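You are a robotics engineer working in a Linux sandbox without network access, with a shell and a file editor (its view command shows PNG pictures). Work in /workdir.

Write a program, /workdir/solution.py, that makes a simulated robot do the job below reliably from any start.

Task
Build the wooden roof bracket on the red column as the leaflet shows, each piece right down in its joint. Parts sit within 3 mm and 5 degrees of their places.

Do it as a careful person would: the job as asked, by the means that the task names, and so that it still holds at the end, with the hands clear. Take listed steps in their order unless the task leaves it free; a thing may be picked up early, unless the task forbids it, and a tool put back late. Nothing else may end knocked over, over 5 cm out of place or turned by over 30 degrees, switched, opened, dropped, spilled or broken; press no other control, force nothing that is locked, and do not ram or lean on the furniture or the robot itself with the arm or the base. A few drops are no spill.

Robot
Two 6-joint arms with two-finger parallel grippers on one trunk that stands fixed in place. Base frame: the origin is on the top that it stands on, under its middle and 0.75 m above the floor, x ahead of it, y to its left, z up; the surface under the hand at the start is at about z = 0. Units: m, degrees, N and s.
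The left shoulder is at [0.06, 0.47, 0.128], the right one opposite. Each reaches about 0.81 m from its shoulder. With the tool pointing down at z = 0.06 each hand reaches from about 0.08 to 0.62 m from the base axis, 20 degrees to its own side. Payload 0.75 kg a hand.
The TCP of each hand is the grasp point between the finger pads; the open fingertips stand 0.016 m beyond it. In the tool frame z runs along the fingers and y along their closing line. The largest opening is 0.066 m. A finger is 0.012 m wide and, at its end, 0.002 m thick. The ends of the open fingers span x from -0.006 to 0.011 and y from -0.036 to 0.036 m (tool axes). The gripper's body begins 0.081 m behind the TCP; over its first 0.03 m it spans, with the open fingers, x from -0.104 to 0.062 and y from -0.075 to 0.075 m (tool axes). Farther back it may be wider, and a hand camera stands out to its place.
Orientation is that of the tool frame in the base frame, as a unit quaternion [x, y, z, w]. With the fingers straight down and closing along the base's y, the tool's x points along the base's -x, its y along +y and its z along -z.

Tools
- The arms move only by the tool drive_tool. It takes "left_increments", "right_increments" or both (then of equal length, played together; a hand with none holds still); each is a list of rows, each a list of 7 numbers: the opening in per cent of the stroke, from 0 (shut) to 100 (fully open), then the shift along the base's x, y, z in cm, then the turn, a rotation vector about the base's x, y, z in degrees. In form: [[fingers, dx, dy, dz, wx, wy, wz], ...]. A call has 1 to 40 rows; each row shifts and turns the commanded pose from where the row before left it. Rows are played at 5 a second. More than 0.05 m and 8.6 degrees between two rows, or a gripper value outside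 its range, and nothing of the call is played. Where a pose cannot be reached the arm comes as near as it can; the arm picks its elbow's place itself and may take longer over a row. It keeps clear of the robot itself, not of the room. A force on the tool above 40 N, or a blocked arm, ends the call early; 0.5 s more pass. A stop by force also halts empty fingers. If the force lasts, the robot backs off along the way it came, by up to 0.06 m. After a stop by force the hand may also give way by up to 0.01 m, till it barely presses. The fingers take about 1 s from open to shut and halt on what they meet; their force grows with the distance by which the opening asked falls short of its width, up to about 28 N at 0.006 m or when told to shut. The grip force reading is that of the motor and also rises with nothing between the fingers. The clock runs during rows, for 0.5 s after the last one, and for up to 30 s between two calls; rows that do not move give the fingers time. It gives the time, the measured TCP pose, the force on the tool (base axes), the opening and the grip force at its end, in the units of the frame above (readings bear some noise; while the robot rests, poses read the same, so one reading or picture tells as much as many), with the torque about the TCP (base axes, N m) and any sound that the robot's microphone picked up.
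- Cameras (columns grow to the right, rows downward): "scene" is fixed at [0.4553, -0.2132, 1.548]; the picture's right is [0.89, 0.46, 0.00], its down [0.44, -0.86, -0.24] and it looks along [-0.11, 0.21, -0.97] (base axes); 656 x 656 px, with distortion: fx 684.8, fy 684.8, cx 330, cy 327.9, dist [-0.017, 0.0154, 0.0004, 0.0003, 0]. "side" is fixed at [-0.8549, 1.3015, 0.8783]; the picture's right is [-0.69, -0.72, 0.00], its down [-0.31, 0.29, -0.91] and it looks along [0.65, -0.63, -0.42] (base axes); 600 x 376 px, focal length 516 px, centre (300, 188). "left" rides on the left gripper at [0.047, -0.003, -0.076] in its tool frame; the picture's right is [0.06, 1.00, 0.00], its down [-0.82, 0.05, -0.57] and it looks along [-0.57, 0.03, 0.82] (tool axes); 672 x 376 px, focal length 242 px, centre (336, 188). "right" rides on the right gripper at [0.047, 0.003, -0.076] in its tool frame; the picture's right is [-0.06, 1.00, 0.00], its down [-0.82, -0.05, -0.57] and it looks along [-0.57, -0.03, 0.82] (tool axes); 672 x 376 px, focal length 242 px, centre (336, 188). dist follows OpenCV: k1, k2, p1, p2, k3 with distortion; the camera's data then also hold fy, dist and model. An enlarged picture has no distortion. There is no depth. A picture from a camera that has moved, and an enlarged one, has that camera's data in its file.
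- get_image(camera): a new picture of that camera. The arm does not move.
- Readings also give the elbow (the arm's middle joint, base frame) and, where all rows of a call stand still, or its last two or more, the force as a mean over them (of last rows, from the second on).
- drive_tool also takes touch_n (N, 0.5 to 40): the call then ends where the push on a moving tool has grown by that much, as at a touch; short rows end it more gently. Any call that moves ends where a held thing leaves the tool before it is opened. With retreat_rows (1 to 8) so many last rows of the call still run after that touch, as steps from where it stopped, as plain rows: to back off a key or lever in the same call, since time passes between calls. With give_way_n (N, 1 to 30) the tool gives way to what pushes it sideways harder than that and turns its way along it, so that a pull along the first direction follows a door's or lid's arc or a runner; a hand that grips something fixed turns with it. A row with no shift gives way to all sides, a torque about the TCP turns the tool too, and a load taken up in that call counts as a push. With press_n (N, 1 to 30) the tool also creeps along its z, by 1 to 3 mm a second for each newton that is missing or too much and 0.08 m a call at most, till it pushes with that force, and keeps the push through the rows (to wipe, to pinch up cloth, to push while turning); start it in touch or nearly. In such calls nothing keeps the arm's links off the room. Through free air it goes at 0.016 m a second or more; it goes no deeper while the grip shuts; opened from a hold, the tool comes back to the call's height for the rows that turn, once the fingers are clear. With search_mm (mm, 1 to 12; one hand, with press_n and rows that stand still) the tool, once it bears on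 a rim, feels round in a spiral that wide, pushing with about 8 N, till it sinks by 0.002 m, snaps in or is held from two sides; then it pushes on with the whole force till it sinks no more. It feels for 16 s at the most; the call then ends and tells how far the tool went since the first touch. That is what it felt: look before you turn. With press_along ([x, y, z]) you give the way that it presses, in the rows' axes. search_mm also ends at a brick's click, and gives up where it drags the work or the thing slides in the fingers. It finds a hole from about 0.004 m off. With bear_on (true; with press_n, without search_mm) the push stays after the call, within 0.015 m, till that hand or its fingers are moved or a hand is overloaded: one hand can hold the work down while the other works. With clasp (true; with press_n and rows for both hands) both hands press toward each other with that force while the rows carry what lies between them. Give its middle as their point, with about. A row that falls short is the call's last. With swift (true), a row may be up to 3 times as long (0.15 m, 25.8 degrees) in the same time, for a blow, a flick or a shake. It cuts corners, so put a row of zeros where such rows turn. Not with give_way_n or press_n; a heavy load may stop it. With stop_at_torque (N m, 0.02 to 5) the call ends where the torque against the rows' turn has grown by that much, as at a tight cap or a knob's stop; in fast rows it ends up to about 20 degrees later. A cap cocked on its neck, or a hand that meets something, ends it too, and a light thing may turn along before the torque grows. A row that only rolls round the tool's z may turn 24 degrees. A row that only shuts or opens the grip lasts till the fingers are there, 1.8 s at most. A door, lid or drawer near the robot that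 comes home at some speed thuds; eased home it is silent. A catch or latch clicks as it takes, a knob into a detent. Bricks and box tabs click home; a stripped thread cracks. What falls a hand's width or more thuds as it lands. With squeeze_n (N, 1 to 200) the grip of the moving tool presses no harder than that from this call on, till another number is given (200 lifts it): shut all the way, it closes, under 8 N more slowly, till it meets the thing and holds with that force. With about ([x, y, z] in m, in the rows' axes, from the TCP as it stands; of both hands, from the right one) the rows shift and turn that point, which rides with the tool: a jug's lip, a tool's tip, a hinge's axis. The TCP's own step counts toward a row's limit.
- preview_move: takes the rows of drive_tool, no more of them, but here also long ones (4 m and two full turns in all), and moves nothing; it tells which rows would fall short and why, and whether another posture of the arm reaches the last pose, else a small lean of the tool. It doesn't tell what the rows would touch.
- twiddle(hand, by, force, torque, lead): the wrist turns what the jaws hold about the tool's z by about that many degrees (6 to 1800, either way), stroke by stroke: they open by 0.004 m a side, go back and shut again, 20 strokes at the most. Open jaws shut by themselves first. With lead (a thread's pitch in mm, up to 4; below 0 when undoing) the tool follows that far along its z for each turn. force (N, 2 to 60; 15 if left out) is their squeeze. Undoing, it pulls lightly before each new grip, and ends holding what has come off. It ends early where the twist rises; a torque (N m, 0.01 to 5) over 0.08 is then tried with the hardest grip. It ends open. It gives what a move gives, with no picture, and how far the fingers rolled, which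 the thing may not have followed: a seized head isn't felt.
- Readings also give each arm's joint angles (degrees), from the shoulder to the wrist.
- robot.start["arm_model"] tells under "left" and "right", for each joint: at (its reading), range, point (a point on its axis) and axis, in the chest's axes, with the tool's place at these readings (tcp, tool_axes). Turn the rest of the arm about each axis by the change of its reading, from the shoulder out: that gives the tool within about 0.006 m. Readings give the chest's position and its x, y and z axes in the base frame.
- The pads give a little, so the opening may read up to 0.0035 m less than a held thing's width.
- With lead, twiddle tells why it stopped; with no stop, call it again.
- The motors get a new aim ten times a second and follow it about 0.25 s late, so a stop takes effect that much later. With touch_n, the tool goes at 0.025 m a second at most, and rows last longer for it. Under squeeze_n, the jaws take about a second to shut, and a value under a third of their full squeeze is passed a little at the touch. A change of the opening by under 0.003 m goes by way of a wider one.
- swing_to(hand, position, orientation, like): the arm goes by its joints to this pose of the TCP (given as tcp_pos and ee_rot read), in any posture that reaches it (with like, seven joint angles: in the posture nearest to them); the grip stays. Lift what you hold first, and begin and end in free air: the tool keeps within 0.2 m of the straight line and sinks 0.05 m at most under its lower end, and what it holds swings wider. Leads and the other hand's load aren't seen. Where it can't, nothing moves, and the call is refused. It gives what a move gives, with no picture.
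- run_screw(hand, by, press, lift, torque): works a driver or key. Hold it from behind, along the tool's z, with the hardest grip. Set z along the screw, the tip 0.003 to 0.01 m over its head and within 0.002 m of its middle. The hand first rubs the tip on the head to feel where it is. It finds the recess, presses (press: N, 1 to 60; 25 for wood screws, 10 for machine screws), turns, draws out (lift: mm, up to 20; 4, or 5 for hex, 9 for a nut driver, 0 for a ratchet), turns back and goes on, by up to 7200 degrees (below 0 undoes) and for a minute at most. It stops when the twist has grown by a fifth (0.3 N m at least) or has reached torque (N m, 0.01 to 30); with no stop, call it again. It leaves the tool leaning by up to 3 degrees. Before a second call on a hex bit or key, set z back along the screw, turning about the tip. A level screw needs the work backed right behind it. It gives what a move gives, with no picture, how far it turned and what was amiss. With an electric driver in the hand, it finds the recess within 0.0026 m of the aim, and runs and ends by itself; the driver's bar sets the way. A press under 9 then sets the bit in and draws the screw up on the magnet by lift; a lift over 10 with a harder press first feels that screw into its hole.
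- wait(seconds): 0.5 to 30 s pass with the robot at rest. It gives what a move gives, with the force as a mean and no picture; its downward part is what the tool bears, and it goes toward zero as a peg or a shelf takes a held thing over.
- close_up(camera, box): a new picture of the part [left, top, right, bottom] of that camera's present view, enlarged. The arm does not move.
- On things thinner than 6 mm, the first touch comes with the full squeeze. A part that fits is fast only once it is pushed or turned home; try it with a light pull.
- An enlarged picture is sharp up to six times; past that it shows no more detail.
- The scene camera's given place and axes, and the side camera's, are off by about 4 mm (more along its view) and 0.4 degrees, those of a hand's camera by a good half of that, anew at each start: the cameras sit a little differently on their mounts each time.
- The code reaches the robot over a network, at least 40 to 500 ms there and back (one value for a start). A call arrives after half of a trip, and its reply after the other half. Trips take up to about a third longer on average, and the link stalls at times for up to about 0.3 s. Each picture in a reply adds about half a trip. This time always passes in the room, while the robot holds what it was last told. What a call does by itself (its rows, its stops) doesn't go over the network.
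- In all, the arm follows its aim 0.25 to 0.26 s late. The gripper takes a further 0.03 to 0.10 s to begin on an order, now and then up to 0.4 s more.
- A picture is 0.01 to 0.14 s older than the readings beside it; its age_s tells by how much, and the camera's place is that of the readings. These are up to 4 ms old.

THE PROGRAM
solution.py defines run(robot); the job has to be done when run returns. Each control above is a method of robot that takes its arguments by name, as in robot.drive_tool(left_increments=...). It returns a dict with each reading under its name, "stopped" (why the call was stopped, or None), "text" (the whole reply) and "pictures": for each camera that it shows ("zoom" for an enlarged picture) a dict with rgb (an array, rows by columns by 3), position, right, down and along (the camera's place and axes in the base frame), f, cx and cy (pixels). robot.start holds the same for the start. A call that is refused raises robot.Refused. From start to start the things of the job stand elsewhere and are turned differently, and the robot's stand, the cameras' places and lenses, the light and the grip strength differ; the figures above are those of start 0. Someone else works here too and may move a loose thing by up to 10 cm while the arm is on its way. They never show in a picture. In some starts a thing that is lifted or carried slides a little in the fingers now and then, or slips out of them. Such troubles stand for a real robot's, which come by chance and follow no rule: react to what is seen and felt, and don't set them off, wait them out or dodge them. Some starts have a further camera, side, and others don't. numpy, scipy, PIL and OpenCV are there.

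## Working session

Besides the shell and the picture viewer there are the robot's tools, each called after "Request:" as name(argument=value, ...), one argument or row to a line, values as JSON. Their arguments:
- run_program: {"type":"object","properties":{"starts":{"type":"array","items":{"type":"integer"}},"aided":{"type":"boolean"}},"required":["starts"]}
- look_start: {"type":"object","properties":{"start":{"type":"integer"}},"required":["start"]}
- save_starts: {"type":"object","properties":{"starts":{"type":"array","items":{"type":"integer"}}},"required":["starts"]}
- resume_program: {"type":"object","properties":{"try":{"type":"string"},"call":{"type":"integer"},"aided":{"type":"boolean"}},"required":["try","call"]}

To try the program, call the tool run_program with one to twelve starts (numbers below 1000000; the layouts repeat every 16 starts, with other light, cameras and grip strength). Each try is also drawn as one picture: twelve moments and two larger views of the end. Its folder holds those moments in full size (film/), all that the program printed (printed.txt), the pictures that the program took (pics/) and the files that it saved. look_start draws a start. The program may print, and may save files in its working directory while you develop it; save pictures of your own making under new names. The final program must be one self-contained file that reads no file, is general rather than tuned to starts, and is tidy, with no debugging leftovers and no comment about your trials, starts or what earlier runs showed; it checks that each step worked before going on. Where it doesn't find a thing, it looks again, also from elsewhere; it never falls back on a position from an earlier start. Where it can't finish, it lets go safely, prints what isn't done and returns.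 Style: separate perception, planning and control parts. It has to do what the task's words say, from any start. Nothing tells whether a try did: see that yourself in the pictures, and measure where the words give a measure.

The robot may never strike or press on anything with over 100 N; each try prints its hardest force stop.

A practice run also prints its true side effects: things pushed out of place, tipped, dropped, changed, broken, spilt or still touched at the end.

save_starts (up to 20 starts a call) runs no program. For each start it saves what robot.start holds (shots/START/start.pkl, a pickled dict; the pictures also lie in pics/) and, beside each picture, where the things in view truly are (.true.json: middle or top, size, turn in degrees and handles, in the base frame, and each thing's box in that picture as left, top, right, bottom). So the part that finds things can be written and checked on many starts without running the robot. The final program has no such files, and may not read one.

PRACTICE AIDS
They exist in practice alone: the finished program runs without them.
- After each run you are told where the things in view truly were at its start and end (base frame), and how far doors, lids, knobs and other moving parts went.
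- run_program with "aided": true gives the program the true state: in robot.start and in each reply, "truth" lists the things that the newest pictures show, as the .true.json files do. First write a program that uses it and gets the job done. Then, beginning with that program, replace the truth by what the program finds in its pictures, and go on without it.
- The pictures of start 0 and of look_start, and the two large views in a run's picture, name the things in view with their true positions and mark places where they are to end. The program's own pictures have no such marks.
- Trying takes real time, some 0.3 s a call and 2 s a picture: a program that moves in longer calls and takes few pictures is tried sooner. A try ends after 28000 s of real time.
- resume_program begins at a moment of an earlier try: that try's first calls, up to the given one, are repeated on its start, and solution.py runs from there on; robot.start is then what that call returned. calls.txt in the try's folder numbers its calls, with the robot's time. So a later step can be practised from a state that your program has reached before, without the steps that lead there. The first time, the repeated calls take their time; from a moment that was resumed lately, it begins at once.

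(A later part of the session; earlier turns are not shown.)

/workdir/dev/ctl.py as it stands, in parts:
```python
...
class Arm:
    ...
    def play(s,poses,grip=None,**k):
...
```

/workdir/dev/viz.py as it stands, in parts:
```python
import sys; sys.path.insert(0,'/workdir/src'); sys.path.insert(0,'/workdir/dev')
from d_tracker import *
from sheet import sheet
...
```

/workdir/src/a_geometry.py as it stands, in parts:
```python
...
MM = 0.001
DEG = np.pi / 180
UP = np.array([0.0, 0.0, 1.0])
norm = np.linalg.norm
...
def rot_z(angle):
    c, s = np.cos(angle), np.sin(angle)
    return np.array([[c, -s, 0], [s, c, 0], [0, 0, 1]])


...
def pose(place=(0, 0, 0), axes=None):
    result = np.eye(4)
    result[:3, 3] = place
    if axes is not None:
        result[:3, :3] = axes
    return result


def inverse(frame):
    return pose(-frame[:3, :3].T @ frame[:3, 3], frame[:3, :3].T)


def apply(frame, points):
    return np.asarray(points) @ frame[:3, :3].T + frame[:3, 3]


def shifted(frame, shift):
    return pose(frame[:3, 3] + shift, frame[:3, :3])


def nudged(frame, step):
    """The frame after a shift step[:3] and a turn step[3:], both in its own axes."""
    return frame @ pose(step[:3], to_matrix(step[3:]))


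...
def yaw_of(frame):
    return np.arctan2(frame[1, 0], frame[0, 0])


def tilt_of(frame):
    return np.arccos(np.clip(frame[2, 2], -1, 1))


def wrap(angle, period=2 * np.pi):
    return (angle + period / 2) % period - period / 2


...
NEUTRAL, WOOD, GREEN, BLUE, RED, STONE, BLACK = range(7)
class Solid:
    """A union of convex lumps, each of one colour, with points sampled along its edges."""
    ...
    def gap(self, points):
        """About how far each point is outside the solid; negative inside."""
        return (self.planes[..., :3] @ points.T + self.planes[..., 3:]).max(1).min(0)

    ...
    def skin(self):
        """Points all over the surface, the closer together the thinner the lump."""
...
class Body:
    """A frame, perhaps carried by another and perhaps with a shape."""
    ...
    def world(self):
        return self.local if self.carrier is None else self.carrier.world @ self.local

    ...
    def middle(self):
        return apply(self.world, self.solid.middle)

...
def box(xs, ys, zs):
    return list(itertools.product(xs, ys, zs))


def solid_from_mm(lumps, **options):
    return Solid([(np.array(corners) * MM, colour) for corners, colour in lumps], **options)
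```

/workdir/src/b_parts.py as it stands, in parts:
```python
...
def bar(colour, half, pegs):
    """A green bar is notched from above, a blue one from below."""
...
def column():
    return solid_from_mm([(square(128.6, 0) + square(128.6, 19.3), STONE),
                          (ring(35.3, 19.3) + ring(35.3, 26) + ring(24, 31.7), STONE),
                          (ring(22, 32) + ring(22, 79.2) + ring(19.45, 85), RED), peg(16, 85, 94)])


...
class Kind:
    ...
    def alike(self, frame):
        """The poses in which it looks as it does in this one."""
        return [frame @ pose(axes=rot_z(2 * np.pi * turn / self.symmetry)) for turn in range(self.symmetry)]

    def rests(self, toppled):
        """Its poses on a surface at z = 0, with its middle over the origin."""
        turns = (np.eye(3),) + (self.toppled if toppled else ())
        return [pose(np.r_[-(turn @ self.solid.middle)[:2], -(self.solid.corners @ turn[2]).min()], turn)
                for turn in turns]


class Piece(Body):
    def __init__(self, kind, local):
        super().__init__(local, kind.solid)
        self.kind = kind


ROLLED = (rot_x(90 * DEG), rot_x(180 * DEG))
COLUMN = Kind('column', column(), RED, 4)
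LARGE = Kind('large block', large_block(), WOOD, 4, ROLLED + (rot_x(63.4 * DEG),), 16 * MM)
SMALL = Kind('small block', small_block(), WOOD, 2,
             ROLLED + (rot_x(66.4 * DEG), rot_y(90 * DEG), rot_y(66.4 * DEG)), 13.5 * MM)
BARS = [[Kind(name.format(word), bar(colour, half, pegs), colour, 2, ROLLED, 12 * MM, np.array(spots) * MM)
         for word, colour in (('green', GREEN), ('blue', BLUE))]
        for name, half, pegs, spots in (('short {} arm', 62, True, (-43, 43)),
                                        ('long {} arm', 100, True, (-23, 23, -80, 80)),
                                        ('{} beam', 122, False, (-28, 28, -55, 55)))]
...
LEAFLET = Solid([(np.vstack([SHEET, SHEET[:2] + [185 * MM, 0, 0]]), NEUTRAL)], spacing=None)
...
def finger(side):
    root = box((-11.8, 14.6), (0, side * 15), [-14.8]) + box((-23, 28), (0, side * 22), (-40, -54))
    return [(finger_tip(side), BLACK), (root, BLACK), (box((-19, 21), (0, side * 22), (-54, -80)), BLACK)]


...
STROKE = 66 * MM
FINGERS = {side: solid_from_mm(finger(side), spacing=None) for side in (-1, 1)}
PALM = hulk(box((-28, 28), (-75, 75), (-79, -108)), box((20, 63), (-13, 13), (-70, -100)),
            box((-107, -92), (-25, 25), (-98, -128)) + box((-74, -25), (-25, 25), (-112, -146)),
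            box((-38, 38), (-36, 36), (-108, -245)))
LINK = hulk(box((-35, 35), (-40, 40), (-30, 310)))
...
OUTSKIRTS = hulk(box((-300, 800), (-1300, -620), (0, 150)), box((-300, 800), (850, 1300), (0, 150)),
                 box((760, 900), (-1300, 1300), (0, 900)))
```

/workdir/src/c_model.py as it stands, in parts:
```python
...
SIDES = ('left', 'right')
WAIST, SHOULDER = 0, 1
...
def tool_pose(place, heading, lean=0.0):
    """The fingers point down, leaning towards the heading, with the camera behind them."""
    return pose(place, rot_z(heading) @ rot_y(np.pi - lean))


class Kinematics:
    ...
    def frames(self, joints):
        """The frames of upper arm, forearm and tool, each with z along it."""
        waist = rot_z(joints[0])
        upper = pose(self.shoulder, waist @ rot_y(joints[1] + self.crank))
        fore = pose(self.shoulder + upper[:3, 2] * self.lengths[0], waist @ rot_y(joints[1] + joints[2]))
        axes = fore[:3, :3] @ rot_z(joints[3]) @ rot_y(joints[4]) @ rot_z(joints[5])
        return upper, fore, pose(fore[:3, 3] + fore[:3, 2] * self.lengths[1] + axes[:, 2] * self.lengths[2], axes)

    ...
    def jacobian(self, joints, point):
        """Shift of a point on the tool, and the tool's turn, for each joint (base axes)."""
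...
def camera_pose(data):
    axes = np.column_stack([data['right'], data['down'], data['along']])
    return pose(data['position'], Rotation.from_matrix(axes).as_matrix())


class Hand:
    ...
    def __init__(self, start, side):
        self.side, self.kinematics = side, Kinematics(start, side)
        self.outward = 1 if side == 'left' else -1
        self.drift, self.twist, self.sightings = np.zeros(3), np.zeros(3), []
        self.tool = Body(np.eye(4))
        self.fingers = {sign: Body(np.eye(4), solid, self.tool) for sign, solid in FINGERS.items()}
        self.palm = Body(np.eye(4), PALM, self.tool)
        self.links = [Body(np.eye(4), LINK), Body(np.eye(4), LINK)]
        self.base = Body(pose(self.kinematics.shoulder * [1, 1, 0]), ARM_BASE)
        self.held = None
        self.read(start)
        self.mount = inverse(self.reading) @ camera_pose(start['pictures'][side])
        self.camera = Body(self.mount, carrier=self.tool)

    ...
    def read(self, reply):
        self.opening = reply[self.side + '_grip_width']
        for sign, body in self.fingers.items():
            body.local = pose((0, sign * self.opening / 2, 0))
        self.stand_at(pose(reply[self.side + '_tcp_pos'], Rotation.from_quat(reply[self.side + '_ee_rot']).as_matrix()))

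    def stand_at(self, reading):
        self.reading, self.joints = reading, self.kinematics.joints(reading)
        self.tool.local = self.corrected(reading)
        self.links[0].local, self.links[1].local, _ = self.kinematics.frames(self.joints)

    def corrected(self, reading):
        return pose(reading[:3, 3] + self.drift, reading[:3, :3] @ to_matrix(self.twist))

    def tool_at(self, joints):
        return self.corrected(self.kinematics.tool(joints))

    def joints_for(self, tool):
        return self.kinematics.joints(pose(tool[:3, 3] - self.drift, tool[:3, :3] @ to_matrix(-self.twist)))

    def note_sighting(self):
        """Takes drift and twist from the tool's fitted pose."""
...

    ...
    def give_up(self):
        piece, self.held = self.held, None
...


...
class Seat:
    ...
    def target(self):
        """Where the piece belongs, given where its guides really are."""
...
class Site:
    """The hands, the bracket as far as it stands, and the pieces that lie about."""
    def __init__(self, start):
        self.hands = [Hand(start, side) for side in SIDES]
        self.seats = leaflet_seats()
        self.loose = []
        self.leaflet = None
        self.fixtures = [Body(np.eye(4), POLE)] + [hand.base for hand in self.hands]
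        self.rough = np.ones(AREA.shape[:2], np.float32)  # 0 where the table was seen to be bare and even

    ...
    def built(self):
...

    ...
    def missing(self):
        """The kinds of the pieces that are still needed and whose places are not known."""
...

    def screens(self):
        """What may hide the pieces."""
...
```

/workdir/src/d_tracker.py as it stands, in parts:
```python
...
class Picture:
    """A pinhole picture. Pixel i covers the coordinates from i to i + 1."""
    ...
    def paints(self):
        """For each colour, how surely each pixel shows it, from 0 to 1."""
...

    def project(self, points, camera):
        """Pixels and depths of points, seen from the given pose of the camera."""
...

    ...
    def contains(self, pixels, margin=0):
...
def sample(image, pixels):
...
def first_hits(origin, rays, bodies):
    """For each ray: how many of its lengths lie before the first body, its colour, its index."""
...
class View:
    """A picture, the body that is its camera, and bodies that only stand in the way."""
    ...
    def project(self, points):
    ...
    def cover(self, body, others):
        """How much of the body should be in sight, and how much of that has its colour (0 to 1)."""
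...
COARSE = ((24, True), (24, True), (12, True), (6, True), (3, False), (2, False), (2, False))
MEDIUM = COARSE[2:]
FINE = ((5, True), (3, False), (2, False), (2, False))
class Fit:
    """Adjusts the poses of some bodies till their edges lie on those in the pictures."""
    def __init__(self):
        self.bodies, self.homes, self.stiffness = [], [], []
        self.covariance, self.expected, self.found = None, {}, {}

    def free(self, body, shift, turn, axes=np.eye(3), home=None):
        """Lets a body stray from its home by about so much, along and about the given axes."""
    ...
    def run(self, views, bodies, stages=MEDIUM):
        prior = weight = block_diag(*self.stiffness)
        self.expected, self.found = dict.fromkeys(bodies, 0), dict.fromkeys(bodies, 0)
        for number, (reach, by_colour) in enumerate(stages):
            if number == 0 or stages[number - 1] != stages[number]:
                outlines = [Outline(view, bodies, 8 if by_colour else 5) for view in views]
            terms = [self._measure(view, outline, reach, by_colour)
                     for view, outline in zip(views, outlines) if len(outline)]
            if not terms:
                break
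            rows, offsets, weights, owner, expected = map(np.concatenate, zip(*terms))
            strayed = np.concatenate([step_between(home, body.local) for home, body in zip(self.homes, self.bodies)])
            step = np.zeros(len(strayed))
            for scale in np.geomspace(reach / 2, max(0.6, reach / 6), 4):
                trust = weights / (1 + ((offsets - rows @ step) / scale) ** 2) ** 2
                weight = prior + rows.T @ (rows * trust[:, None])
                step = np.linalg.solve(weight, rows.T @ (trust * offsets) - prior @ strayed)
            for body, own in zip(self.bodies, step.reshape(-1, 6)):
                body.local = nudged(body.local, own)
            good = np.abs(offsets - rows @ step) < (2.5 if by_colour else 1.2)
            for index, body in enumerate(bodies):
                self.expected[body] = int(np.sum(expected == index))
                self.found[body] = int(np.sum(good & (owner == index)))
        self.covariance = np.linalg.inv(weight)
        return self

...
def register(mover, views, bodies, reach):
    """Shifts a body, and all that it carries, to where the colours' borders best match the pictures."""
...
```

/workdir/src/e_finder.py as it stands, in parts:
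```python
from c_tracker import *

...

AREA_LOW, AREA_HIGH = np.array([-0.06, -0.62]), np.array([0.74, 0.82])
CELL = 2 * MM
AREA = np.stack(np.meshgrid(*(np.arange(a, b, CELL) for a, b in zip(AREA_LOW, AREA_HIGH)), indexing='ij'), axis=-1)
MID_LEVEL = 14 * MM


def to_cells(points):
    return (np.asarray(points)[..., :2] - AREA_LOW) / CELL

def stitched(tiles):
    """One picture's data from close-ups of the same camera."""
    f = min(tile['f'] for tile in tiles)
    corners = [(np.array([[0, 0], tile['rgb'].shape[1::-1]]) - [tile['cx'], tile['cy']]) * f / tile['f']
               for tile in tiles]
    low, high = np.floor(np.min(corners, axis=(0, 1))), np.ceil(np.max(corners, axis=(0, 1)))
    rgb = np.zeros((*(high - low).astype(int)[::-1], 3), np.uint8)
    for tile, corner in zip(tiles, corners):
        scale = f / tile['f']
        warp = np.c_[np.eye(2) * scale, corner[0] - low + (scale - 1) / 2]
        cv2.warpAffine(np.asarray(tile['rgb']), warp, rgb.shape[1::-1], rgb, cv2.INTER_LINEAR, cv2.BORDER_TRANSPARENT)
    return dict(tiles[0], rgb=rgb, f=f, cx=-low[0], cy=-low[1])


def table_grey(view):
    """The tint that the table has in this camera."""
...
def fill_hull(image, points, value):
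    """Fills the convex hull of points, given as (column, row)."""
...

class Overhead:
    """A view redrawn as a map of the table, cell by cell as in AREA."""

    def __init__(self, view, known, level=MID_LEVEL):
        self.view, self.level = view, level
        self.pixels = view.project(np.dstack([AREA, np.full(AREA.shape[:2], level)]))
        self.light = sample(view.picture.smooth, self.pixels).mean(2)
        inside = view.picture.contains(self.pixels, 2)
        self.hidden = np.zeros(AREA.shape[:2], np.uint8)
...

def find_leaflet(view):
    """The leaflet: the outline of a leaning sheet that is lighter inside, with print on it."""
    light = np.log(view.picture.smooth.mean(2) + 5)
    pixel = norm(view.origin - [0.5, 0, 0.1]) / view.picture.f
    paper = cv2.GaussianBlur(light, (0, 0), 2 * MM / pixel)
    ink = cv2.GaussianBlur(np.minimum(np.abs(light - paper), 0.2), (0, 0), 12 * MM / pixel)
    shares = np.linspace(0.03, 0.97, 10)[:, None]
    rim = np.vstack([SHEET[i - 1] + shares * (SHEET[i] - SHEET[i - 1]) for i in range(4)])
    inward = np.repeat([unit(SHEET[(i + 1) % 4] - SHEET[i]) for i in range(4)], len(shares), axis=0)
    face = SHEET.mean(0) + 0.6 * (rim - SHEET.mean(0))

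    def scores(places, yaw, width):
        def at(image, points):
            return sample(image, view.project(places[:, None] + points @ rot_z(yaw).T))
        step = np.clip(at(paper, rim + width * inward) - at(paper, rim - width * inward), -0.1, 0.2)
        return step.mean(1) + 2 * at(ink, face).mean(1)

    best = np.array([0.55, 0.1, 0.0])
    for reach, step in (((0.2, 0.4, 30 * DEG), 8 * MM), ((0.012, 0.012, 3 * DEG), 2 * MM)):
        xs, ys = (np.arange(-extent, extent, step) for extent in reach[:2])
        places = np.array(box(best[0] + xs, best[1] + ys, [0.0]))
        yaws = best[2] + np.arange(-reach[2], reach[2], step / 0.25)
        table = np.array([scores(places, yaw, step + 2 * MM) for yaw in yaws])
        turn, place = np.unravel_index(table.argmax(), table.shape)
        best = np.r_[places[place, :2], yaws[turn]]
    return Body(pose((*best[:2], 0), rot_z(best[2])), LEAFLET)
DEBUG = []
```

```bash
cd /workdir/src
python3 - <<'E'
t=open('c_model.py').read()
t=t.replace("""        self.mount = inverse(self.reading) @ camera_pose(start['pictures'][side])
""","""        axes = Rotation.from_matrix(np.transpose(start['arm_model'][side]['tool_axes'])).as_matrix()
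        self.mount = inverse(pose(self.reading[:3, 3], axes)) @ camera_pose(start['pictures'][side])
""")
open('c_model.py','w').write(t)

t=open('e_finder.py').read()
t=t.replace('from c_tracker import *','from d_tracker import *').replace("DEBUG = []\n","")
a=t.index("AREA_LOW, AREA_HIGH ="); b=t.index("def stitched")
t=t[:a]+"MID_LEVEL = 14 * MM\n\n\n"+t[b:]
a=t.index("class Overhead:"); b=t.index("def find_leaflet")
t=t[:a]+'''def grown(mask, cells):
    return cv2.dilate(mask.astype(np.uint8), np.ones((2 * cells + 1,) * 2, np.uint8)) > 0


class Overhead:
    """A view redrawn as a map, cell by cell as in AREA, of what lies at about the given level."""

    def __init__(self, view, known, level=MID_LEVEL):
        self.view, self.level = view, level
        points = np.dstack([AREA, np.full(AREA.shape[:2], level)])
        pixels = view.project(points)
        steep = norm(points - view.origin, axis=2) < 2 * (view.origin[2] - level)
        self.light = sample(view.picture.smooth, pixels).mean(2)
        self.open = view.picture.contains(pixels, 2) & steep & ~self.covered(known + view.screens)
        self.paints = {colour: sample(paint, pixels) * self.open for colour, paint in view.picture.paints.items()}
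        table = np.percentile(self.light[self.open], 60) if self.open.any() else 0.0
        self.lit = self.open & (self.light > 0.3 * table)

    @property
    def coloured(self):
        return sum(self.paints.values()) > 0.5

    def shadow(self, points):
        """Where the points seem to lie on the map."""
        origin = self.view.origin
        return origin + (points - origin) * (origin[2] - self.level) / np.maximum(origin[2] - points[:, 2:], 0.01)

    def covered(self, bodies):
        mask = np.zeros(AREA.shape[:2], np.uint8)
        for body in bodies:
            for lump in body.solid.lumps:
                fill_hull(mask, to_cells(self.shadow(apply(body.world, lump)))[:, ::-1], 1)
        return grown(mask, 1)

    def stamp(self, kind, frame, centre, half):
        """The silhouette of a piece, in a square of cells round a centre."""
        image = np.zeros((2 * half + 1, 2 * half + 1), np.float32)
        for lump in itertools.compress(kind.solid.lumps, kind.solid.colours == kind.colour):
            fill_hull(image, (self.shadow(apply(frame, lump))[:, 1::-1] - centre[1::-1]) / CELL + half, 1.0)
        return image

    def guesses(self, blob, kind, toppled):
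        """For each way that the piece may lie: how well its best place explains the blob, and the piece there."""
        evidence = np.where(blob, self.paints[kind.colour], -1.0 * (self.lit & ~self.coloured)).astype(np.float32)
        cells = np.argwhere(blob)
        low, high = cells.min(0), cells.max(0) + 1
        centre = np.r_[AREA_LOW + cells.mean(0) * CELL, 0.0]
        half = int(1.6 * kind.solid.radius / CELL)
        room = half if kind.solid.high[2] > 50 * MM else 0
        patch = np.pad(evidence, half + room)[low[0]:high[0] + 2 * (half + room), low[1]:high[1] + 2 * (half + room)]
        for number, rest in enumerate(kind.rests(toppled)):
            period = 2 * np.pi / (1 if number else kind.symmetry)
            for yaw in np.linspace(0, period, int(period * kind.solid.radius / (6 * MM)) + 1, endpoint=False):
                frame = pose(centre + 2 * MM * UP, rot_z(yaw)) @ rest
                stamp = self.stamp(kind, frame, centre, half)
                scores = cv2.matchTemplate(patch, stamp, cv2.TM_CCORR)
                best = np.array(np.unravel_index(scores.argmax(), scores.shape))
                shift = np.r_[AREA_LOW + (low + best - room) * CELL, 0.0] - centre
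                yield scores.max() - 0.1 * stamp.sum(), Piece(kind, shifted(frame, shift))

    def ends_show(self, bar):
        """Whether the map shows that a bar does not go on beyond either end."""
        for end in (-1, 1):
            beyond = box(end * (bar.solid.high[0] + np.arange(6, 15, 2) * MM), (-3 * MM, 3 * MM), [bar.solid.middle[2]])
            cells = np.round(to_cells(self.shadow(apply(bar.world, beyond)))).astype(int)
            cells = tuple(np.clip(cells, 0, np.array(self.lit.shape) - 1).T)
            if np.mean(self.lit[cells] & (self.paints[bar.kind.colour][cells] < 0.5)) < 0.5:
                return False
        return True

    def identify(self, blob, kinds, known, toppled, slack):
        """The piece that a blob shows, if its edges and its colour bear it out."""
        guesses = [guess for kind in kinds for guess in self.guesses(blob, kind, toppled)]
        top = max(score for score, _ in guesses)
        view = View(self.view.picture, self.view.camera, self.view.screens + known)
        best, best_share = None, 0.45
        for score, piece in guesses:
            if top > 0 and score > (0.7 if piece.kind.solid.radius < 50 * MM else 0.92) * top:
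                fit = Fit().free(piece, (0.01, 0.01, slack * MM), (slack * DEG / 2, slack * DEG / 2, 10 * DEG))
                share = fit.run([view], [piece], FINE).share(piece)
                if share > best_share:
                    best, best_share = piece, share
        if best and np.prod(view.cover(best, [])) > 0.6 and (not best.kind.is_bar or self.ends_show(best)):
            return best
        return None

    def find(self, wanted, known, toppled=False, slack=1.0):
        """The pieces that lie in full sight, at most so many of each kind as are wanted.

        They are wiped off the map. Slack grows with the doubt about the camera's pose.
        """
        found = []
        for colour, paint in self.paints.items():
            untried = paint > 0.5
            while kinds := [kind for kind in wanted - Counter(piece.kind for piece in found) if kind.colour == colour]:
                joined = cv2.morphologyEx(untried.astype(np.uint8), cv2.MORPH_CLOSE, np.ones((3, 3), np.uint8))
                labels = cv2.connectedComponents(joined)[1]
                sizes = np.bincount(labels[untried], minlength=1)
                if sizes.max() * CELL ** 2 < (20 * MM) ** 2:
                    break
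                blob = untried & (labels == sizes.argmax())
                piece = self.identify(blob, kinds, known + found, toppled, slack)
                if piece:
                    found.append(piece)
                    blob = self.covered([piece])
                    for each in self.paints.values():
                        each[blob] = 0
                untried &= ~blob
        return found

    def steps(self):
        """Where the brightness changes abruptly, as it does at a tray's rim."""
        light = np.log(self.light + 5)
        return cv2.morphologyEx(light, cv2.MORPH_GRADIENT, np.ones((3, 3), np.uint8)) > 0.17


'''+t[b:]
open('e_finder.py','w').write(t)
E
cat > f_eyes.py <<'E'
from e_finder import *

# ---------------------------------------------------------------------------------------------
# Looking: takes pictures and keeps the model in step with them
# ---------------------------------------------------------------------------------------------


class Eyes:
    def __init__(self, robot, site):
        self.robot, self.site = robot, site
        self.lenses = {name: Picture(robot.start['pictures'][name]) for name in SIDES + ('scene',)}
        self.greys = {name: table_grey(View(lens, Body(lens.camera), [])) for name, lens in self.lenses.items()}
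        self.interest = np.zeros(AREA.shape[:2], np.float32)  # how likely each cell is to hold a missing piece

    def close_up(self, camera, low, high):
        corners = np.round(np.r_[low, high]).astype(int).tolist()
        return self.robot.close_up(camera=camera, box=corners)['pictures']['zoom']

    def shoot(self, hand, spot=None, radius=np.inf):
        """A view from a hand's camera, enlarged to a ball round the spot."""
        lens = self.lenses[hand.side]
        centre, depth = (lens.centre, 1.0) if spot is None else lens.project(spot, hand.camera.world)
        size = lens.size * np.clip(2 * radius * lens.f / depth / lens.size[1], 0.2, 1.0)
        low = np.clip(centre - size / 2, 0, lens.size - size)
        picture = Picture(self.close_up(hand.side, low, low + size), self.greys[hand.side])
        hand.stand_at(picture.camera @ inverse(hand.mount))
        return View(picture, hand.camera, self.site.screens())

    def fingers_view(self, hand):
        """A view of the hand's own fingertips, and these as bodies that stay as they are now."""
        tips = [Body(body.local, solid_from_mm(finger(sign)[:1]), hand.tool) for sign, body in hand.fingers.items()]
        roots = [Body(body.local, solid_from_mm(finger(sign)[1:], spacing=None), hand.tool)
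                 for sign, body in hand.fingers.items()]
        view = self.shoot(hand, hand.tool.world[:3, 3], 25 * MM + hand.opening / 3)
        return View(view.picture, view.camera, roots), tips

    @staticmethod
    def calibrate(hand, view, tips):
        """Finds where the camera really sits on the hand."""
        fit = Fit().free(hand.camera, 3 * MM, 0.2 * DEG, home=hand.mount)
        fit.run([view], tips, ((20, False), (14, False), (8, False), (4, False), (2, False)))
        return fit.share(*tips) > 0.5

    # Finding what is missing

    def lose(self, piece):
        """Forgets where a piece is; it is first sought near its last place."""
        if piece in self.site.loose:
            self.site.loose.remove(piece)
        self.suspect(piece.world[:2, 3], 0.15)

    def suspect(self, centre=(0.3, 0.1), spread=np.inf):
        inside = np.all((AREA > AREA_LOW + 0.05) & (AREA < AREA_HIGH - 0.05), axis=2)
        self.interest = inside / (1 + (norm(AREA - centre, axis=2) / spread) ** 4)

    def survey(self):
        """Looks over the table with the scene camera, close-up by close-up."""
        site, lens = self.site, self.lenses['scene']
        cells = AREA[self.interest > 0.05][::7]
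        pixels = np.vstack([lens.project(np.c_[cells, np.full(len(cells), z)], lens.camera)[0] for z in (0.0, 0.2)])
        size = lens.size * 0.35
        corners = np.array(list(itertools.product(*np.linspace((0, 0), lens.size - size, 3).T)))
        tiles = [self.close_up('scene', low, low + size) for low in corners
                 if np.all((pixels > low) & (pixels < low + size), axis=1).any()]
        if tiles:
            picture = Picture(stitched(tiles), self.greys['scene'])
            view = View(picture, Body(picture.camera), site.screens() + site.held)
            site.leaflet = site.leaflet or find_leaflet(view)
            for piece in list(site.loose):
                seen, agree = view.cover(piece, site.built + [site.leaflet])
                if seen > 0.6 and agree < 0.4:
                    site.loose.remove(piece)
            self.take_in(view, 1.0)

    def search(self, hand, spot):
        """Looks for missing pieces with a hand's camera."""
        site = self.site
        view = self.look([hand], spot, np.inf, fresh=True).views[0]
        self.take_in(view, 4.0)
        self.interest *= 1 - 0.8 * np.exp(-(norm(AREA - spot[:2], axis=2) / 0.08) ** 2)
        site.rough[self.interest > 1] = 1

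    def take_in(self, view, slack):
        site = self.site
        known = site.loose + [site.leaflet]
        if not site.column:
            self.find_bracket(view, known, slack)
        known += site.built
        overhead, wanted = Overhead(view, known), site.missing() - Counter([COLUMN])
        found = overhead.find(wanted, known, site.mishaps > 0, slack)
        site.loose += found
        pieces = grown(overhead.covered(site.loose), 4)
        self.interest[overhead.lit | pieces | overhead.covered([site.leaflet] + site.built[:1])] = 0
        self.interest[overhead.coloured & ~pieces] = 6
        site.rough[overhead.open] = (overhead.steps() | overhead.coloured | ~overhead.lit)[overhead.open]
        site.rough[pieces] = 0

    def find_bracket(self, view, known, slack):
        """Finds the column, together with what is built on it."""
        site = self.site
        above = [seat.piece for seat in site.seats[1:] if seat.piece]
        kind = COLUMN
        if above:
            back = inverse(above[0].carrier.world)
            lumps = [(apply(back @ piece.world, lump), colour) for piece in [above[0].carrier] + above
                     for lump, colour in zip(piece.solid.lumps, piece.solid.colours)]
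            kind = Kind('bracket', Solid(lumps), ([WOOD] + [p.kind.colour for p in above if p.kind.is_bar])[-1], 1)
        level = kind.solid.high[2] - MID_LEVEL
        for piece in Overhead(view, known, level).find(Counter([kind]), known, slack=slack):
            yaw = yaw_of(piece.world) if above else 90 * DEG + wrap(yaw_of(piece.world), 90 * DEG)
            site.seats[0].piece = above[0].carrier if above else piece
            site.column.local = pose(piece.world[:3, 3] * [1, 1, 0], rot_z(yaw))

    # Following what is known

    def look(self, hands, spot, radius, fresh=False, unsure=None):
        """Fits the hands and the pieces round a spot to what these hands' cameras see.

        A look is fresh if the hands have come far since the last one. The unsure piece may be well off.
        """
        site = self.site
        views = [self.shoot(hand, spot, radius) for hand in hands]
        held = [hand.held for hand in hands if hand.held]
        pieces = [piece for piece in site.built + site.loose
                  if norm(piece.middle - spot) < piece.solid.radius + 0.16]
        if fresh:
            for count, hand in enumerate(hands, 1):
                bodies = pieces + [hand.held] * (hand.held is not None)
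                if hand.held:
                    register(hand.held, views[count - 1:count], [hand.held], 6 * MM)
                if bodies:
                    register(hand.tool, views[:count], bodies, 30 * MM)
                    self.fit(hands[:count], views[:count], bodies, COARSE[:4], 1.0, None)
        return self.fit(hands, views, pieces + held, MEDIUM, 1.0 if fresh else 0.3, unsure)

    def look_in_hand(self, hand):
        """Finds how the held piece lies in the fingers."""
        view = self.shoot(hand, hand.tool.world[:3, 3], 70 * MM if hand.held.kind.is_bar else 42 * MM)
        fit = Fit().free(hand.held, np.array([3, 1, 3]) * MM, np.array([2, 6, 2]) * DEG, hand.tool.world[:3, :3])
        register(hand.held, [view], [hand.held], 6 * MM)
        return fit.run([view], [hand.held], COARSE)

    def fit(self, hands, views, bodies, stages, doubt, unsure):
        fit = Fit()
        for hand in hands:
            fit.free(hand.tool, 8 * MM * doubt, 2.5 * DEG * doubt)
            if hand.held:
                fit.free(hand.held, np.array([2, 0.4, 2]) * MM, np.array([0.7, 3, 0.7]) * DEG, hand.tool.world[:3, :3])
        for seat in self.site.seats[1:]:
            if seat.piece in bodies and seat.piece is not unsure:
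                rock = 1.0 * DEG if seat.kind is LARGE else 0.15 * DEG
                fit.free(seat.piece, (*seat.play[:2], 0.1 * MM), (rock, rock, seat.play[2]), seat.piece.world[:3, :3],
                         seat.home)
        for piece in bodies:
            if piece is unsure:
                fit.free(piece, 4 * MM, 6 * DEG)
            elif piece in self.site.loose:
                fit.free(piece, 2 * MM, np.array([0.4, 0.4, 3]) * DEG, home=piece.resting())
        fit.run(views, bodies, stages)
        for hand in hands:
            hand.note_sighting()
        return fit
E
python3 - <<'E'
t=open('d_tracker.py').read()
t=t.replace("""        self.covariance, self.expected, self.found = None, {}, {}
""","""        self.views, self.covariance, self.expected, self.found = [], None, Counter(), Counter()
""").replace("""        self.expected, self.found = dict.fromkeys(bodies, 0), dict.fromkeys(bodies, 0)
        for number, (reach, by_colour) in enumerate(stages):
""","""        self.views = views
        for number, (reach, by_colour) in enumerate(stages if bodies else ()):
""")
open('d_tracker.py','w').write(t)
t=open('b_parts.py').read()
t=t.replace("""        self.kind = kind

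""","""        self.kind = kind

    def resting(self):
        \"\"\"Its pose, made level if it is nearly upright on the table or in a tray.\"\"\"
        if tilt_of(self.world) > 4 * DEG:
            return self.world
        return pose(np.r_[self.world[:2, 3], np.clip(self.world[2, 3], 0, 4 * MM)], rot_z(yaw_of(self.world)))

""")
open('b_parts.py','w').write(t)
t=open('c_model.py').read()
t=t.replace("""        self.leaflet = None
""","""        self.leaflet = None
        self.mishaps = 0  # once something has gone wrong, a piece may lie on its side
""")
open('c_model.py','w').write(t)
E
cat > g_planner.py <<'E'
from f_eyes import *

# =============================================================================================
# Planning
# =============================================================================================

LEANS = np.array([-24, -12, 0, 10, 20, 30, 40]) * DEG
PAD = np.array([3, 0, 8]) * MM     # the point between the pads that bears on a piece, in the tool's axes
STANDOFF = 55 * MM                 # how far from a piece the hand stops to look
MARGIN = 32 * MM                   # the room kept on the way from place to place
RELAY_COST = 6.0                   # of putting a piece down and taking it up again


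class Obstacles:
    """All that one hand has to keep clear of, as it stands now."""

    def __init__(self, site, hand, without=(), other_hand=True):
        other = site.other(hand)
        wide = site.fixtures + [site.leaflet] + (other.bodies + [other.held]) * other_hand
        berths = {body: 15 * MM for body in wide if body}
        berths.update({body: 0.0 for body in site.built + site.loose + [Body(np.eye(4), OUTSKIRTS), hand.base]})
        self.hand = hand
        self.items = [(body.solid, inverse(body.world), berth) for body, berth in berths.items() if body not in without]
        corners = [apply(inverse(back), solid.corners) for solid, back, _ in self.items]
        self.lows, self.highs = np.array([c.min(0) for c in corners]), np.array([c.max(0) for c in corners])

    def room_round(self, points, enough):
        """How far the points are from everything, up to enough."""
        low, high = points.min(0) - enough - 15 * MM, points.max(0) + enough + 15 * MM
        for index in np.nonzero(np.all((self.lows < high) & (self.highs > low), axis=1))[0]:
            solid, back, berth = self.items[index]
            local, reach = apply(back, points), max(enough, 0) + berth
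            near = local[np.all((local > solid.low - reach) & (local < solid.high + reach), axis=1)]
            if len(near):
                enough = min(enough, solid.gap(near).min() - berth)
        return enough

    def room(self, joints, enough, opening=None, with_held=True):
        """How far the arm is from everything at these joint angles, up to enough."""
        hand = self.hand
        _, forearm, reading = hand.kinematics.frames(joints)
        tool, half = hand.corrected(reading), (hand.opening if opening is None else opening) / 2
        clouds = [apply(tool, np.vstack([solid.skin + (0, sign * half, 0) for sign, solid in FINGERS.items()])),
                  apply(tool, PALM.skin), apply(forearm, LINK.skin[::2])]
        if with_held and hand.held:
            clouds.append(apply(tool @ hand.held.local, hand.held.solid.skin))
        for cloud in clouds:
            enough = self.room_round(cloud, min(enough, cloud[:, 2].min() + 4 * MM))
        return enough


# ---------------------------------------------------------------------------------------------
# Postures and paths
# ---------------------------------------------------------------------------------------------

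def strain(hand, joints):
    """How awkward a posture is; infinite if it is out of reach."""
    leeway = hand.kinematics.leeway(joints)
    if leeway < 0:
        return np.inf
    reach = norm(hand.kinematics.tool(joints)[:2, 3] - hand.kinematics.shoulder[:2])
    return 0.1 / (leeway + 0.05) + 2 * reach ** 2 + 0.05 * joints[3] ** 2 + 0.03 * joints[5] ** 2


def swung_up(hand, joints, height):
    """The posture with the tool so much higher, by the shoulder alone."""
    joints = joints.copy()
    level = hand.kinematics.tool(joints)[2, 3] + height
    for _ in range(3):
        place = hand.kinematics.tool(joints)[:3, 3]
        joints[SHOULDER] += (level - place[2]) / min(-0.1, hand.kinematics.jacobian(joints, place)[2, SHOULDER])
    return joints


def lifted(hand, joints, height):
    """The posture with the tool straight above where it is, or as near to that as the arm reaches."""
    straight = hand.joints_for(shifted(hand.tool_at(joints), height * UP))
    return straight if hand.kinematics.leeway(straight) > 0 else swung_up(hand, joints, height)


def standing_off(tool):
    return nudged(tool, np.array([0, 0, -STANDOFF, 0, 0, 0]))


def drawn_in(hand, heading, height=0.27):
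    """A posture with the hand high and near its own shoulder."""
    return hand.kinematics.joints(tool_pose(hand.base.world[:3, 3] + rot_z(heading) @ (0.3, 0, height), heading))


def plan_path(site, hand, goal):
    """Joint angles that lead to the goal with room to spare, or None."""
    obstacles, start = Obstacles(site, hand), hand.joints
    ends = [(hand.tool_at(joints)[:3, 3], obstacles.room(joints, MARGIN) - 3 * MM) for joints in (start, goal)]
    if ends[1][1] < 0:
        return None
    levers = np.array([0.55, 0.55, 0.45, 0.2, 0.25, 0.13])
    verdicts = {}

    def is_free(joints):
        place = hand.tool_at(joints)[:3, 3]
        need = min(MARGIN, *(room + 0.2 * norm(place - end) for end, room in ends))
        return hand.kinematics.leeway(joints) > -3 * DEG and obstacles.room(joints, need) >= need

    def is_open(first, second):
        key = (first.tobytes(), second.tobytes())
        if key not in verdicts:
            shares = np.linspace(1, 0, int(norm((second - first) * levers) / 0.015) + 1, endpoint=False)
            verdicts[key] = all(is_free(first + share * (second - first)) for share in np.r_[shares[::4], shares])
        return verdicts[key]

    def length(route):
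        return norm(np.diff(route, axis=0) * levers, axis=1).sum()

    def climbs(end):
        low = lifted(hand, end, 0.04)
        return [[]] + [[low]] + [[low, swung_up(hand, low, height)] for height in (0.05, 0.1, 0.16)]

    ups, downs = climbs(start), climbs(goal)
    inward = [[drawn_in(hand, end[WAIST], 0.3) * [1, 1, 1, 1, 1, 0] + end * [0, 0, 0, 0, 0, 1]] for end in (start, goal)]
    random = np.random.default_rng(0)
    detours = [[random.normal((start + goal) / 2, np.array([30, 25, 25, 25, 25, 40]) * DEG)] for _ in range(40)]
    for middles in ([[]], inward + [inward[0] + inward[1]], detours):
        routes = [[start, *up, *middle, *down[::-1], goal] for up in ups for middle in middles for down in downs]
        for route in sorted(routes, key=length):
            if all(itertools.starmap(is_open, zip(route, route[1:]))):
                return route
    return None


# ---------------------------------------------------------------------------------------------
# Grasps
# ---------------------------------------------------------------------------------------------

def opening_for(kind):
    return min(kind.width + 18 * MM, STROKE)


def holds(kind):
    """The ways to hold a piece: the tool's pose in its frame, and a cost."""
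    for spot, lean in itertools.product(kind.spots, LEANS):
        axes = tool_pose((0, 0, 0), 0, lean)[:3, :3]
        yield pose((spot, 0, kind.pinch) - axes @ PAD, axes), 1.2 * (lean - 5 * DEG) ** 2 + 8 * abs(spot) + 0.4 * (spot > 0)


@dataclass
class Reach:
    """A hand with a piece at some place: the piece's pose, the tool's pose in it, and the cost."""
    cost: float
    hand: Hand = None
    frame: np.ndarray = None
    hold: np.ndarray = None
    piece: Piece = None

    def __bool__(self):
        return bool(np.isfinite(self.cost))

    def __lt__(self, other):
        return self.cost < other.cost


def best_reach(obstacles, kind, frame, hold, on_table):
    """The best of the ways in which a hand can have this hold on a piece in this pose."""
    hand, best = obstacles.hand, Reach(np.inf)
    for turned in kind.alike(frame):
        joints = hand.joints_for(turned @ hold)
        cost = strain(hand, joints)
        if cost < best.cost:
            before = hand.joints_for(standing_off(turned @ hold)) if on_table else swung_up(hand, joints, 50 * MM)
            cost = max(cost, strain(hand, before))
        if cost < best.cost:
            room = min(obstacles.room(between, 12 * MM, opening_for(kind), with_held=False)
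                       for between in np.linspace(joints, before, 3))
            if room > 1.5 * MM:
                best = min(best, Reach(cost + 3 * MM / room, hand, turned, hold))
    return best


def plan_delivery(site, hand, seat):
    """How the hand can bring what it holds to the seat."""
    return best_reach(Obstacles(site, hand, other_hand=False), seat.kind, seat.target(), inverse(hand.held.local), False)


def deliveries(site, seat):
    """For each hand and hold in turn: how it can bring a piece to the seat."""
    options = []
    for hand in site.hands:
        obstacles = Obstacles(site, hand, other_hand=False)
        for hold, cost in holds(seat.kind):
            reach = best_reach(obstacles, seat.kind, seat.target(), hold, False)
            options.append(Reach(reach.cost + cost, hand, reach.frame, hold))
    return options


def plan_pick(site, seat):
    """Which piece to take for the seat, by which hand and how; it may have to be put down on the way."""
    options = []
    onward = deliveries(site, seat)
    for piece, hand in itertools.product(site.loose, site.hands):
        if piece.kind is seat.kind:
            obstacles = Obstacles(site, hand, [piece], other_hand=False)
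            for delivery, (hold, cost) in zip((each for each in onward if each.hand is hand), holds(seat.kind)):
                reach = best_reach(obstacles, piece.kind, piece.world, hold, True)
                total = reach.cost / 2 + min(delivery.cost, RELAY_COST + cost + min(onward).cost)
                options.append((Reach(total, hand, reach.frame, hold, piece), bool(delivery)))
    for pick, direct in sorted(options, key=lambda option: option[0])[:12]:
        if pick and (direct or plan_relay(site, pick.hand, pick.piece, pick.hold, onward)):
            return pick
    return Reach(np.inf)


def plan_relay(site, hand, piece, hold, onward):
    """Where to put a piece down so that it can be taken up for one of the onward deliveries."""
    onward, kind = sorted(filter(None, onward))[:10], piece.kind
    obstacles = {each: Obstacles(site, each, [piece], other_hand=False) for each in site.hands}
    footprint = np.array(box(*(np.arange(-extent - 8 * MM, extent + 10 * MM, 4 * MM) for extent in kind.solid.high[:2]), [0]))
    spots = []
    for place in np.array(box(np.arange(0.12, 0.55, 0.03), np.arange(-0.42, 0.5, 0.03), [2 * MM])):
        far = sum((norm(place - each.base.world[:3, 3]) - 0.36) ** 2 for each in {hand} | {r.hand for r in onward[:1]})
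        for yaw in np.arange(0, 2 * np.pi / kind.symmetry, 22.5 * DEG):
            frame = pose(place, rot_z(yaw))
            cells = np.clip(to_cells(apply(frame, footprint)).astype(int), 0, np.array(site.rough.shape) - 1)
            spots.append((20 * far + 12 * site.rough[tuple(cells.T)].mean() ** 0.5, len(spots), frame))
    options = []
    for cost, _, frame in sorted(spots):
        if len(options) == 8 or not onward:
            break
        if obstacles[hand].room_round(apply(frame, kind.solid.skin[::3]), 25 * MM) < 25 * MM:
            continue
        put = best_reach(obstacles[hand], kind, frame, hold, True)
        if put:
            again = min(best_reach(obstacles[each.hand], kind, frame, each.hold, True).cost / 2 + each.cost
                        for each in onward)
            if np.isfinite(again):
                options.append(Reach(cost + put.cost / 2 + again, hand, put.frame, hold))
    return min(options, default=Reach(np.inf))


# ---------------------------------------------------------------------------------------------
# Viewpoints
# ---------------------------------------------------------------------------------------------

def viewpoints(hand, spot, elevations, distances):
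    """Postures in which the camera sees the spot clear of its own fingers, each with its heading."""
    for heading, elevation, distance in itertools.product(np.arange(0, 360, 15) * DEG, elevations, distances):
        axes = tool_pose((0, 0, 0), heading, 76 * DEG - elevation)[:3, :3]
        camera = spot + distance * rot_z(heading) @ (-np.cos(elevation), 0, np.sin(elevation))
        joints = hand.joints_for(pose(camera - axes @ hand.camera.local[:3, 3], axes))
        if hand.kinematics.leeway(joints) > 3 * DEG:
            yield joints, heading, camera


def plan_watch(site, holder, seat):
    """Postures, the best first, from which the other hand sees both the held piece and its seat."""
    watcher, spot = site.other(holder), seat.target()[:3, 3]
    obstacles, bodies = Obstacles(site, watcher), site.built + holder.bodies[:3] + [holder.held]
    edges = [np.vstack([apply(piece.world, piece.solid.points[::9]) for piece in group])
             for group in ([holder.held], {guide.piece for guide in seat.guides})]
    edges = [points[np.argsort(norm(points - spot, axis=1))[:150:3]] for points in edges]
    options = []
    for joints, heading, camera in viewpoints(watcher, spot + 8 * MM * UP, np.array([15, 27, 40]) * DEG, (0.2, 0.27, 0.35)):
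        across = abs(np.cos(heading) * holder.tool.world[0, 1] + np.sin(heading) * holder.tool.world[1, 1])
        cost = (0.3 * strain(watcher, joints) + 5 * norm(camera - spot) + (1 - across)
                + 0.3 * min(1.0, norm(joints - watcher.joints)))
        options.append((cost, len(options), joints, camera))
    ranked = []
    for cost, number, joints, camera in sorted(options):
        if len(ranked) < 30 and obstacles.room(joints, MARGIN + 8 * MM) >= MARGIN + 8 * MM:
            seen = [np.mean(first_hits(camera, points - camera, bodies)[0] > 0.995) for points in edges]
            ranked.append((cost + sum(0.5 / (share + 0.03) for share in seen), number, joints))
    return [joints for _, _, joints in sorted(ranked)]


def plan_search(site, interest):
    """The spot most worth a look, and the hands and postures that can give it, the best first."""
    within_reach = sum(norm(AREA - hand.base.world[:2, 3], axis=2) < 0.72 for hand in site.hands) > 0
    worth = cv2.GaussianBlur((interest * within_reach).astype(np.float32), (0, 0), 0.04 / CELL)
    spot = np.r_[AREA[np.unravel_index(worth.argmax(), worth.shape)], 0.0]
    options = []
    for hand in site.hands:
        obstacles = Obstacles(site, hand, other_hand=False)
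        for joints, _, camera in viewpoints(hand, spot, np.array([55, 75]) * DEG, (0.3,)):
            if obstacles.room(joints, MARGIN) >= MARGIN:
                options.append((strain(hand, joints) + norm((camera - spot)[:2]) * 10, len(options), hand, joints))
    return spot, [option[2:] for option in sorted(options)]
E
cd /workdir; cat > dev/test_plan.py <<'E'
import sys,pickle,json,time; sys.path.insert(0,'/workdir/src')
from g_planner import *
np.set_printoptions(precision=2,suppress=True,linewidth=200)
KINDS={k.name:k for k in [LARGE,SMALL]+sum(BARS,[])}
def truth_site(s):
    d=pickle.load(open(f'/workdir/shots/{s}/start.pkl','rb')); S=Site(d); seen=[]
    import glob
    for s2 in (s%16,s%16+16):
      for f in glob.glob(f'/workdir/shots/{s2}/pics/*.true.json'):
        for t in json.load(open(f))['things']:
            if any(norm(np.array(t['centre'])-c)<.01 for c in seen): continue
            seen.append(np.array(t['centre'])); F=pose((*t['centre'][:2],t['foot_top_z'][0]),rot_z(t['yaw']*DEG))
            if t['name']=='model column': S.seats[0].piece=Piece(COLUMN,pose(F[:3,3],rot_z(90*DEG+wrap(t['yaw']*DEG,90*DEG))))
            elif t['name'] in KINDS: S.loose.append(Piece(KINDS[t['name']],F))
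    S.rough[:]=0
    S.leaflet=Body(pose((max(.47,S.column.world[0,3]+.17),S.column.world[1,3],0)),LEAFLET)
    return S
if __name__=='__main__':
  for s in map(int,sys.argv[1:]):
    S=truth_site(s); out=[]; t0=time.time()
    for h in S.hands: h.stand_at(h.kinematics.tool(drawn_in(h,h.outward*20*DEG)))
    print('start',s,len(S.loose),'missing',{k.name:v for k,v in S.missing().items()})
    for seat in S.seats[1:]:
        txt=''
        for _ in range(3):
            p=plan_pick(S,seat)
            if not p: txt+='NOPICK'; break
            h=p.hand; S.loose.remove(p.piece); h.held=p.piece; p.piece.carrier=h.tool; p.piece.local=inverse(p.hold)
            txt+='%s%d/%d'%(h.side[0].upper(),round(np.arcsin(p.hold[0,2])/DEG),round(p.hold[0,3]/MM))
            d=plan_delivery(S,h,seat)
            if d:
                q0=h.joints; q=swung_up(h,h.joints_for(d.frame@d.hold),.04); h.stand_at(h.kinematics.tool(q)); w=plan_watch(S,h,seat); h.stand_at(h.kinematics.tool(q0))
                txt+='(%.1f w%d)'%(p.cost,len(w)); h.give_up(); break
            r=plan_relay(S,h,p.piece,p.hold,deliveries(S,seat)); h.give_up(); p.piece.local=r.frame; S.loose.append(p.piece); txt+='>'
        seat.piece=Piece(seat.kind,seat.home); seat.piece.carrier=seat.carrier.piece
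        out.append(txt)
    print('  ',' '.join(out),'%.0fs'%(time.time()-t0))
E
python3 dev/test_plan.py 0 1 2 3 4 5 6 7 > /tmp/p1.txt 2>&1 & python3 dev/test_plan.py 8 9 10 11 12 13 14 15 > /tmp/p2.txt 2>&1; wait; cat /tmp/p1.txt /tmp/p2.txt
```

```text
start 0 15 missing {}
   R30/-1(2.2 w30) L10/-41(1.5 w29) L10/-41(1.8 w22) L10/2(1.3 w27) L0/3(1.3 w17) L30/-1(1.8 w20) L30/-1(1.8 w22) L0/-20(1.5 w20) L10/-21(1.6 w23) R20/0(1.5 w30) R0/3>L10/2(1.1 w17) R0/3>L10/2(1.4 w24) R10/2>L0/3(1.2 w24) L10/-26(1.4 w18) L10/-26(1.4 w24) 9s
start 1 15 missing {}
   R10/2(1.5 w30) L10/-41(1.6 w30) L10/-41(1.8 w23) R10/2(1.4 w30) L10/2(1.2 w24) R20/0(1.8 w30) R10/2(1.4 w30) L10/-21(1.5 w26) L10/-21(1.8 w25) R0/3(1.3 w22) L40/-3(2.3 w30) R40/-3(2.4 w30) R10/2(1.4 w30) L10/-26(1.4 w25) L10/-26(1.5 w25) 7s
start 2 15 missing {}
   R0/3(1.2 w22) L10/-41(1.9 w30) L10/-41(2.0 w29) R0/3(1.1 w22) R10/2(1.4 w30) R10/2(1.4 w27) R10/2(1.4 w30) L10/-21(1.9 w30) L20/-23(2.1 w29) R10/2(1.2 w22) R30/-1(1.8 w30) R-24/6(2.1 w22) R20/0(2.1 w30) L20/-28(1.8 w30) L20/-28(2.0 w30) 8s
start 3 15 missing {}
   R0/3(1.2 w29) L10/-41(1.6 w30) L0/-40(2.0 w30) R0/3(1.1 w25) R10/2(1.4 w30) R10/2(1.4 w30) R0/3(1.4 w30) L0/-20(1.6 w30) L10/-21(1.7 w30) R10/2(1.3 w25) R30/-1(1.7 w30) R-12/5(1.7 w30) R30/-1(1.9 w30) L0/-25(1.5 w28) L10/-26(1.6 w30) 8s
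start 4 15 missing {}
   R0/3(1.2 w26) L10/-41(1.9 w30) L40/-46(3.6 w21) R0/3(1.1 w20) R10/2(1.3 w30) R10/2(1.4 w28) R0/3(1.2 w27) L10/-21(1.9 w30) L0/-20>R10/-21(1.8 w26) R10/2(1.2 w23) R20/0(1.6 w30) NOPICK NOPICK L30/-29(2.0 w30) L0/-25>R10/-26(1.6 w29) 14s
start 5 15 missing {}
   R10/2(1.4 w30) L10/-41(1.8 w30) L10/-41(2.0 w26) R10/2(1.2 w26) R20/0(1.6 w30) R20/0(1.7 w26) R0/3(1.3 w30) L10/-21(1.8 w29) L10/-21(1.9 w28) R10/2(1.4 w25) R30/-1(2.4 w30) R-24/6(2.4 w24) NOPICK L10/-26(1.6 w27) L20/-28(1.8 w27) 6s
start 6 15 missing {}
   R0/3(1.2 w26) L10/-41(1.9 w30) L10/-41(2.1 w24) R0/3(1.2 w22) R10/2(1.4 w30) R10/2(1.4 w30) R10/2(1.2 w30) L0/-20(2.4 w30) L10/-21(2.2 w28) R0/3(1.2 w20) R20/0(1.7 w30) NOPICK NOPICK L10/-26(1.6 w29) L40/-31(2.6 w23) 7s
start 7 15 missing {}
   L10/2(1.2 w19) L0/-40(1.4 w18) L0/-40(1.8 w15) L10/2(1.1 w27) L10/2(1.1 w17) L0/3(1.2 w19) L20/0(1.5 w23) L0/-20(1.2 w14) L10/-21(1.5 w17) L30/-1(1.8 w30) R0/3>L10/2(1.0 w11) R0/3>L0/3(1.2 w18) R0/3>L0/3(1.1 w23) L0/-25(1.1 w12) L10/-26(1.3 w18) 9s
start 8 15 missing {}
   L20/0(1.8 w21) L10/-41(1.4 w20) L0/-40(1.6 w14) L10/2(1.3 w24) L10/2(1.2 w19) L-12/5(1.7 w22) R40/-3(2.2 w30) L0/-20(1.4 w20) L10/-21(1.6 w17) R0/3>L10/2(1.3 w23) R0/3>L10/2(1.0 w15) R0/3>L0/3(1.2 w17) NOPICK L0/-25(1.4 w16) L10/-26(1.4 w13) 9s
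start 9 15 missing {}
   R20/0(1.7 w30) L10/-41(1.6 w30) L10/-41(1.6 w24) L10/2(1.3 w30) L10/2(1.3 w25) L0/3(1.6 w26) L10/2(1.5 w26) L0/-20(1.8 w23) L10/-21(1.6 w26) R10/2(1.3 w29) R40/-3(2.5 w30) R10/2>L10/2(1.5 w27) NOPICK L10/-26(1.4 w22) L10/-26(1.5 w28) 8s
start 10 15 missing {}
   R0/3(1.3 w26) L10/-41(1.9 w30) L30/-44(3.4 w22) R0/3(1.2 w19) L10/2(1.4 w30) R10/2(1.6 w28) R0/3(1.2 w27) L10/-21(1.9 w30) L0/-20>R10/-21(1.8 w27) R10/2(1.3 w23) R30/-1(1.9 w30) NOPICK NOPICK L20/-28(1.8 w30) L0/-25>R10/-26(1.6 w26) 11s
start 11 15 missing {}
   NOPICK L10/-41(1.4 w22) L0/-40(1.7 w18) L10/2(1.2 w22) L-12/5(1.1 w8) L20/0(1.8 w17) R0/3>L10/2(1.1 w15) L0/-20(1.3 w15) L10/-21(1.5 w18) R40/-3(2.2 w30) R0/3>L10/2(1.1 w12) R0/3>L10/2(1.2 w15) R40/-3>L0/3(1.1 w18) L10/-26(1.3 w10) L10/-26(1.2 w17) 13s
start 12 15 missing {}
   R10/2(1.4 w30) L10/-41(1.8 w30) L10/-41(1.9 w29) R10/2(1.2 w29) L10/2(1.5 w28) R10/2(1.6 w28) R10/2(1.5 w30) L10/-21(1.7 w30) L10/-21(1.8 w30) NOPICK NOPICK NOPICK NOPICK L20/-28(1.6 w30) L10/-26(1.6 w30) 7s
start 13 15 missing {}
   R10/2(1.4 w30) L10/-41(1.6 w30) L10/-41(1.8 w24) R10/2(1.3 w30) L20/0(1.6 w29) R30/-1(2.0 w27) R10/2(1.5 w30) L0/-20(1.6 w23) L10/-21(1.8 w26) R10/2(1.3 w27) R40/-3(2.4 w30) R20/0>L20/0(1.7 w25) R-24/6(1.9 w30) L30/-56(2.2 w26) L10/-26(1.5 w26) 8s
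start 14 15 missing {}
   R10/2(1.3 w30) L10/-41(1.6 w30) L10/-41(1.8 w30) R0/3(1.2 w30) L10/2(1.4 w25) R20/0(1.6 w30) R0/3(1.2 w30) L0/-20(1.5 w26) L10/-21(1.6 w30) R0/3(1.2 w26) L30/-1(1.7 w28) R30/-1(1.9 w30) NOPICK L10/-26(1.3 w26) L10/-26(1.5 w30) 7s
start 15 15 missing {}
   L20/0(1.6 w22) L0/-40(1.9 w23) L10/-41(1.5 w24) L0/3(1.2 w22) L0/3(1.3 w15) L10/2(1.5 w21) R0/3>L10/2(1.1 w23) L0/-20(1.5 w18) L10/-21(1.5 w23) R20/0(1.6 w30) R0/3>L0/3(1.2 w13) R0/3>L10/2(1.4 w26) R0/3>L10/2(1.1 w18) L0/-25(1.4 w15) L10/-26(1.3 w23) 15s
```

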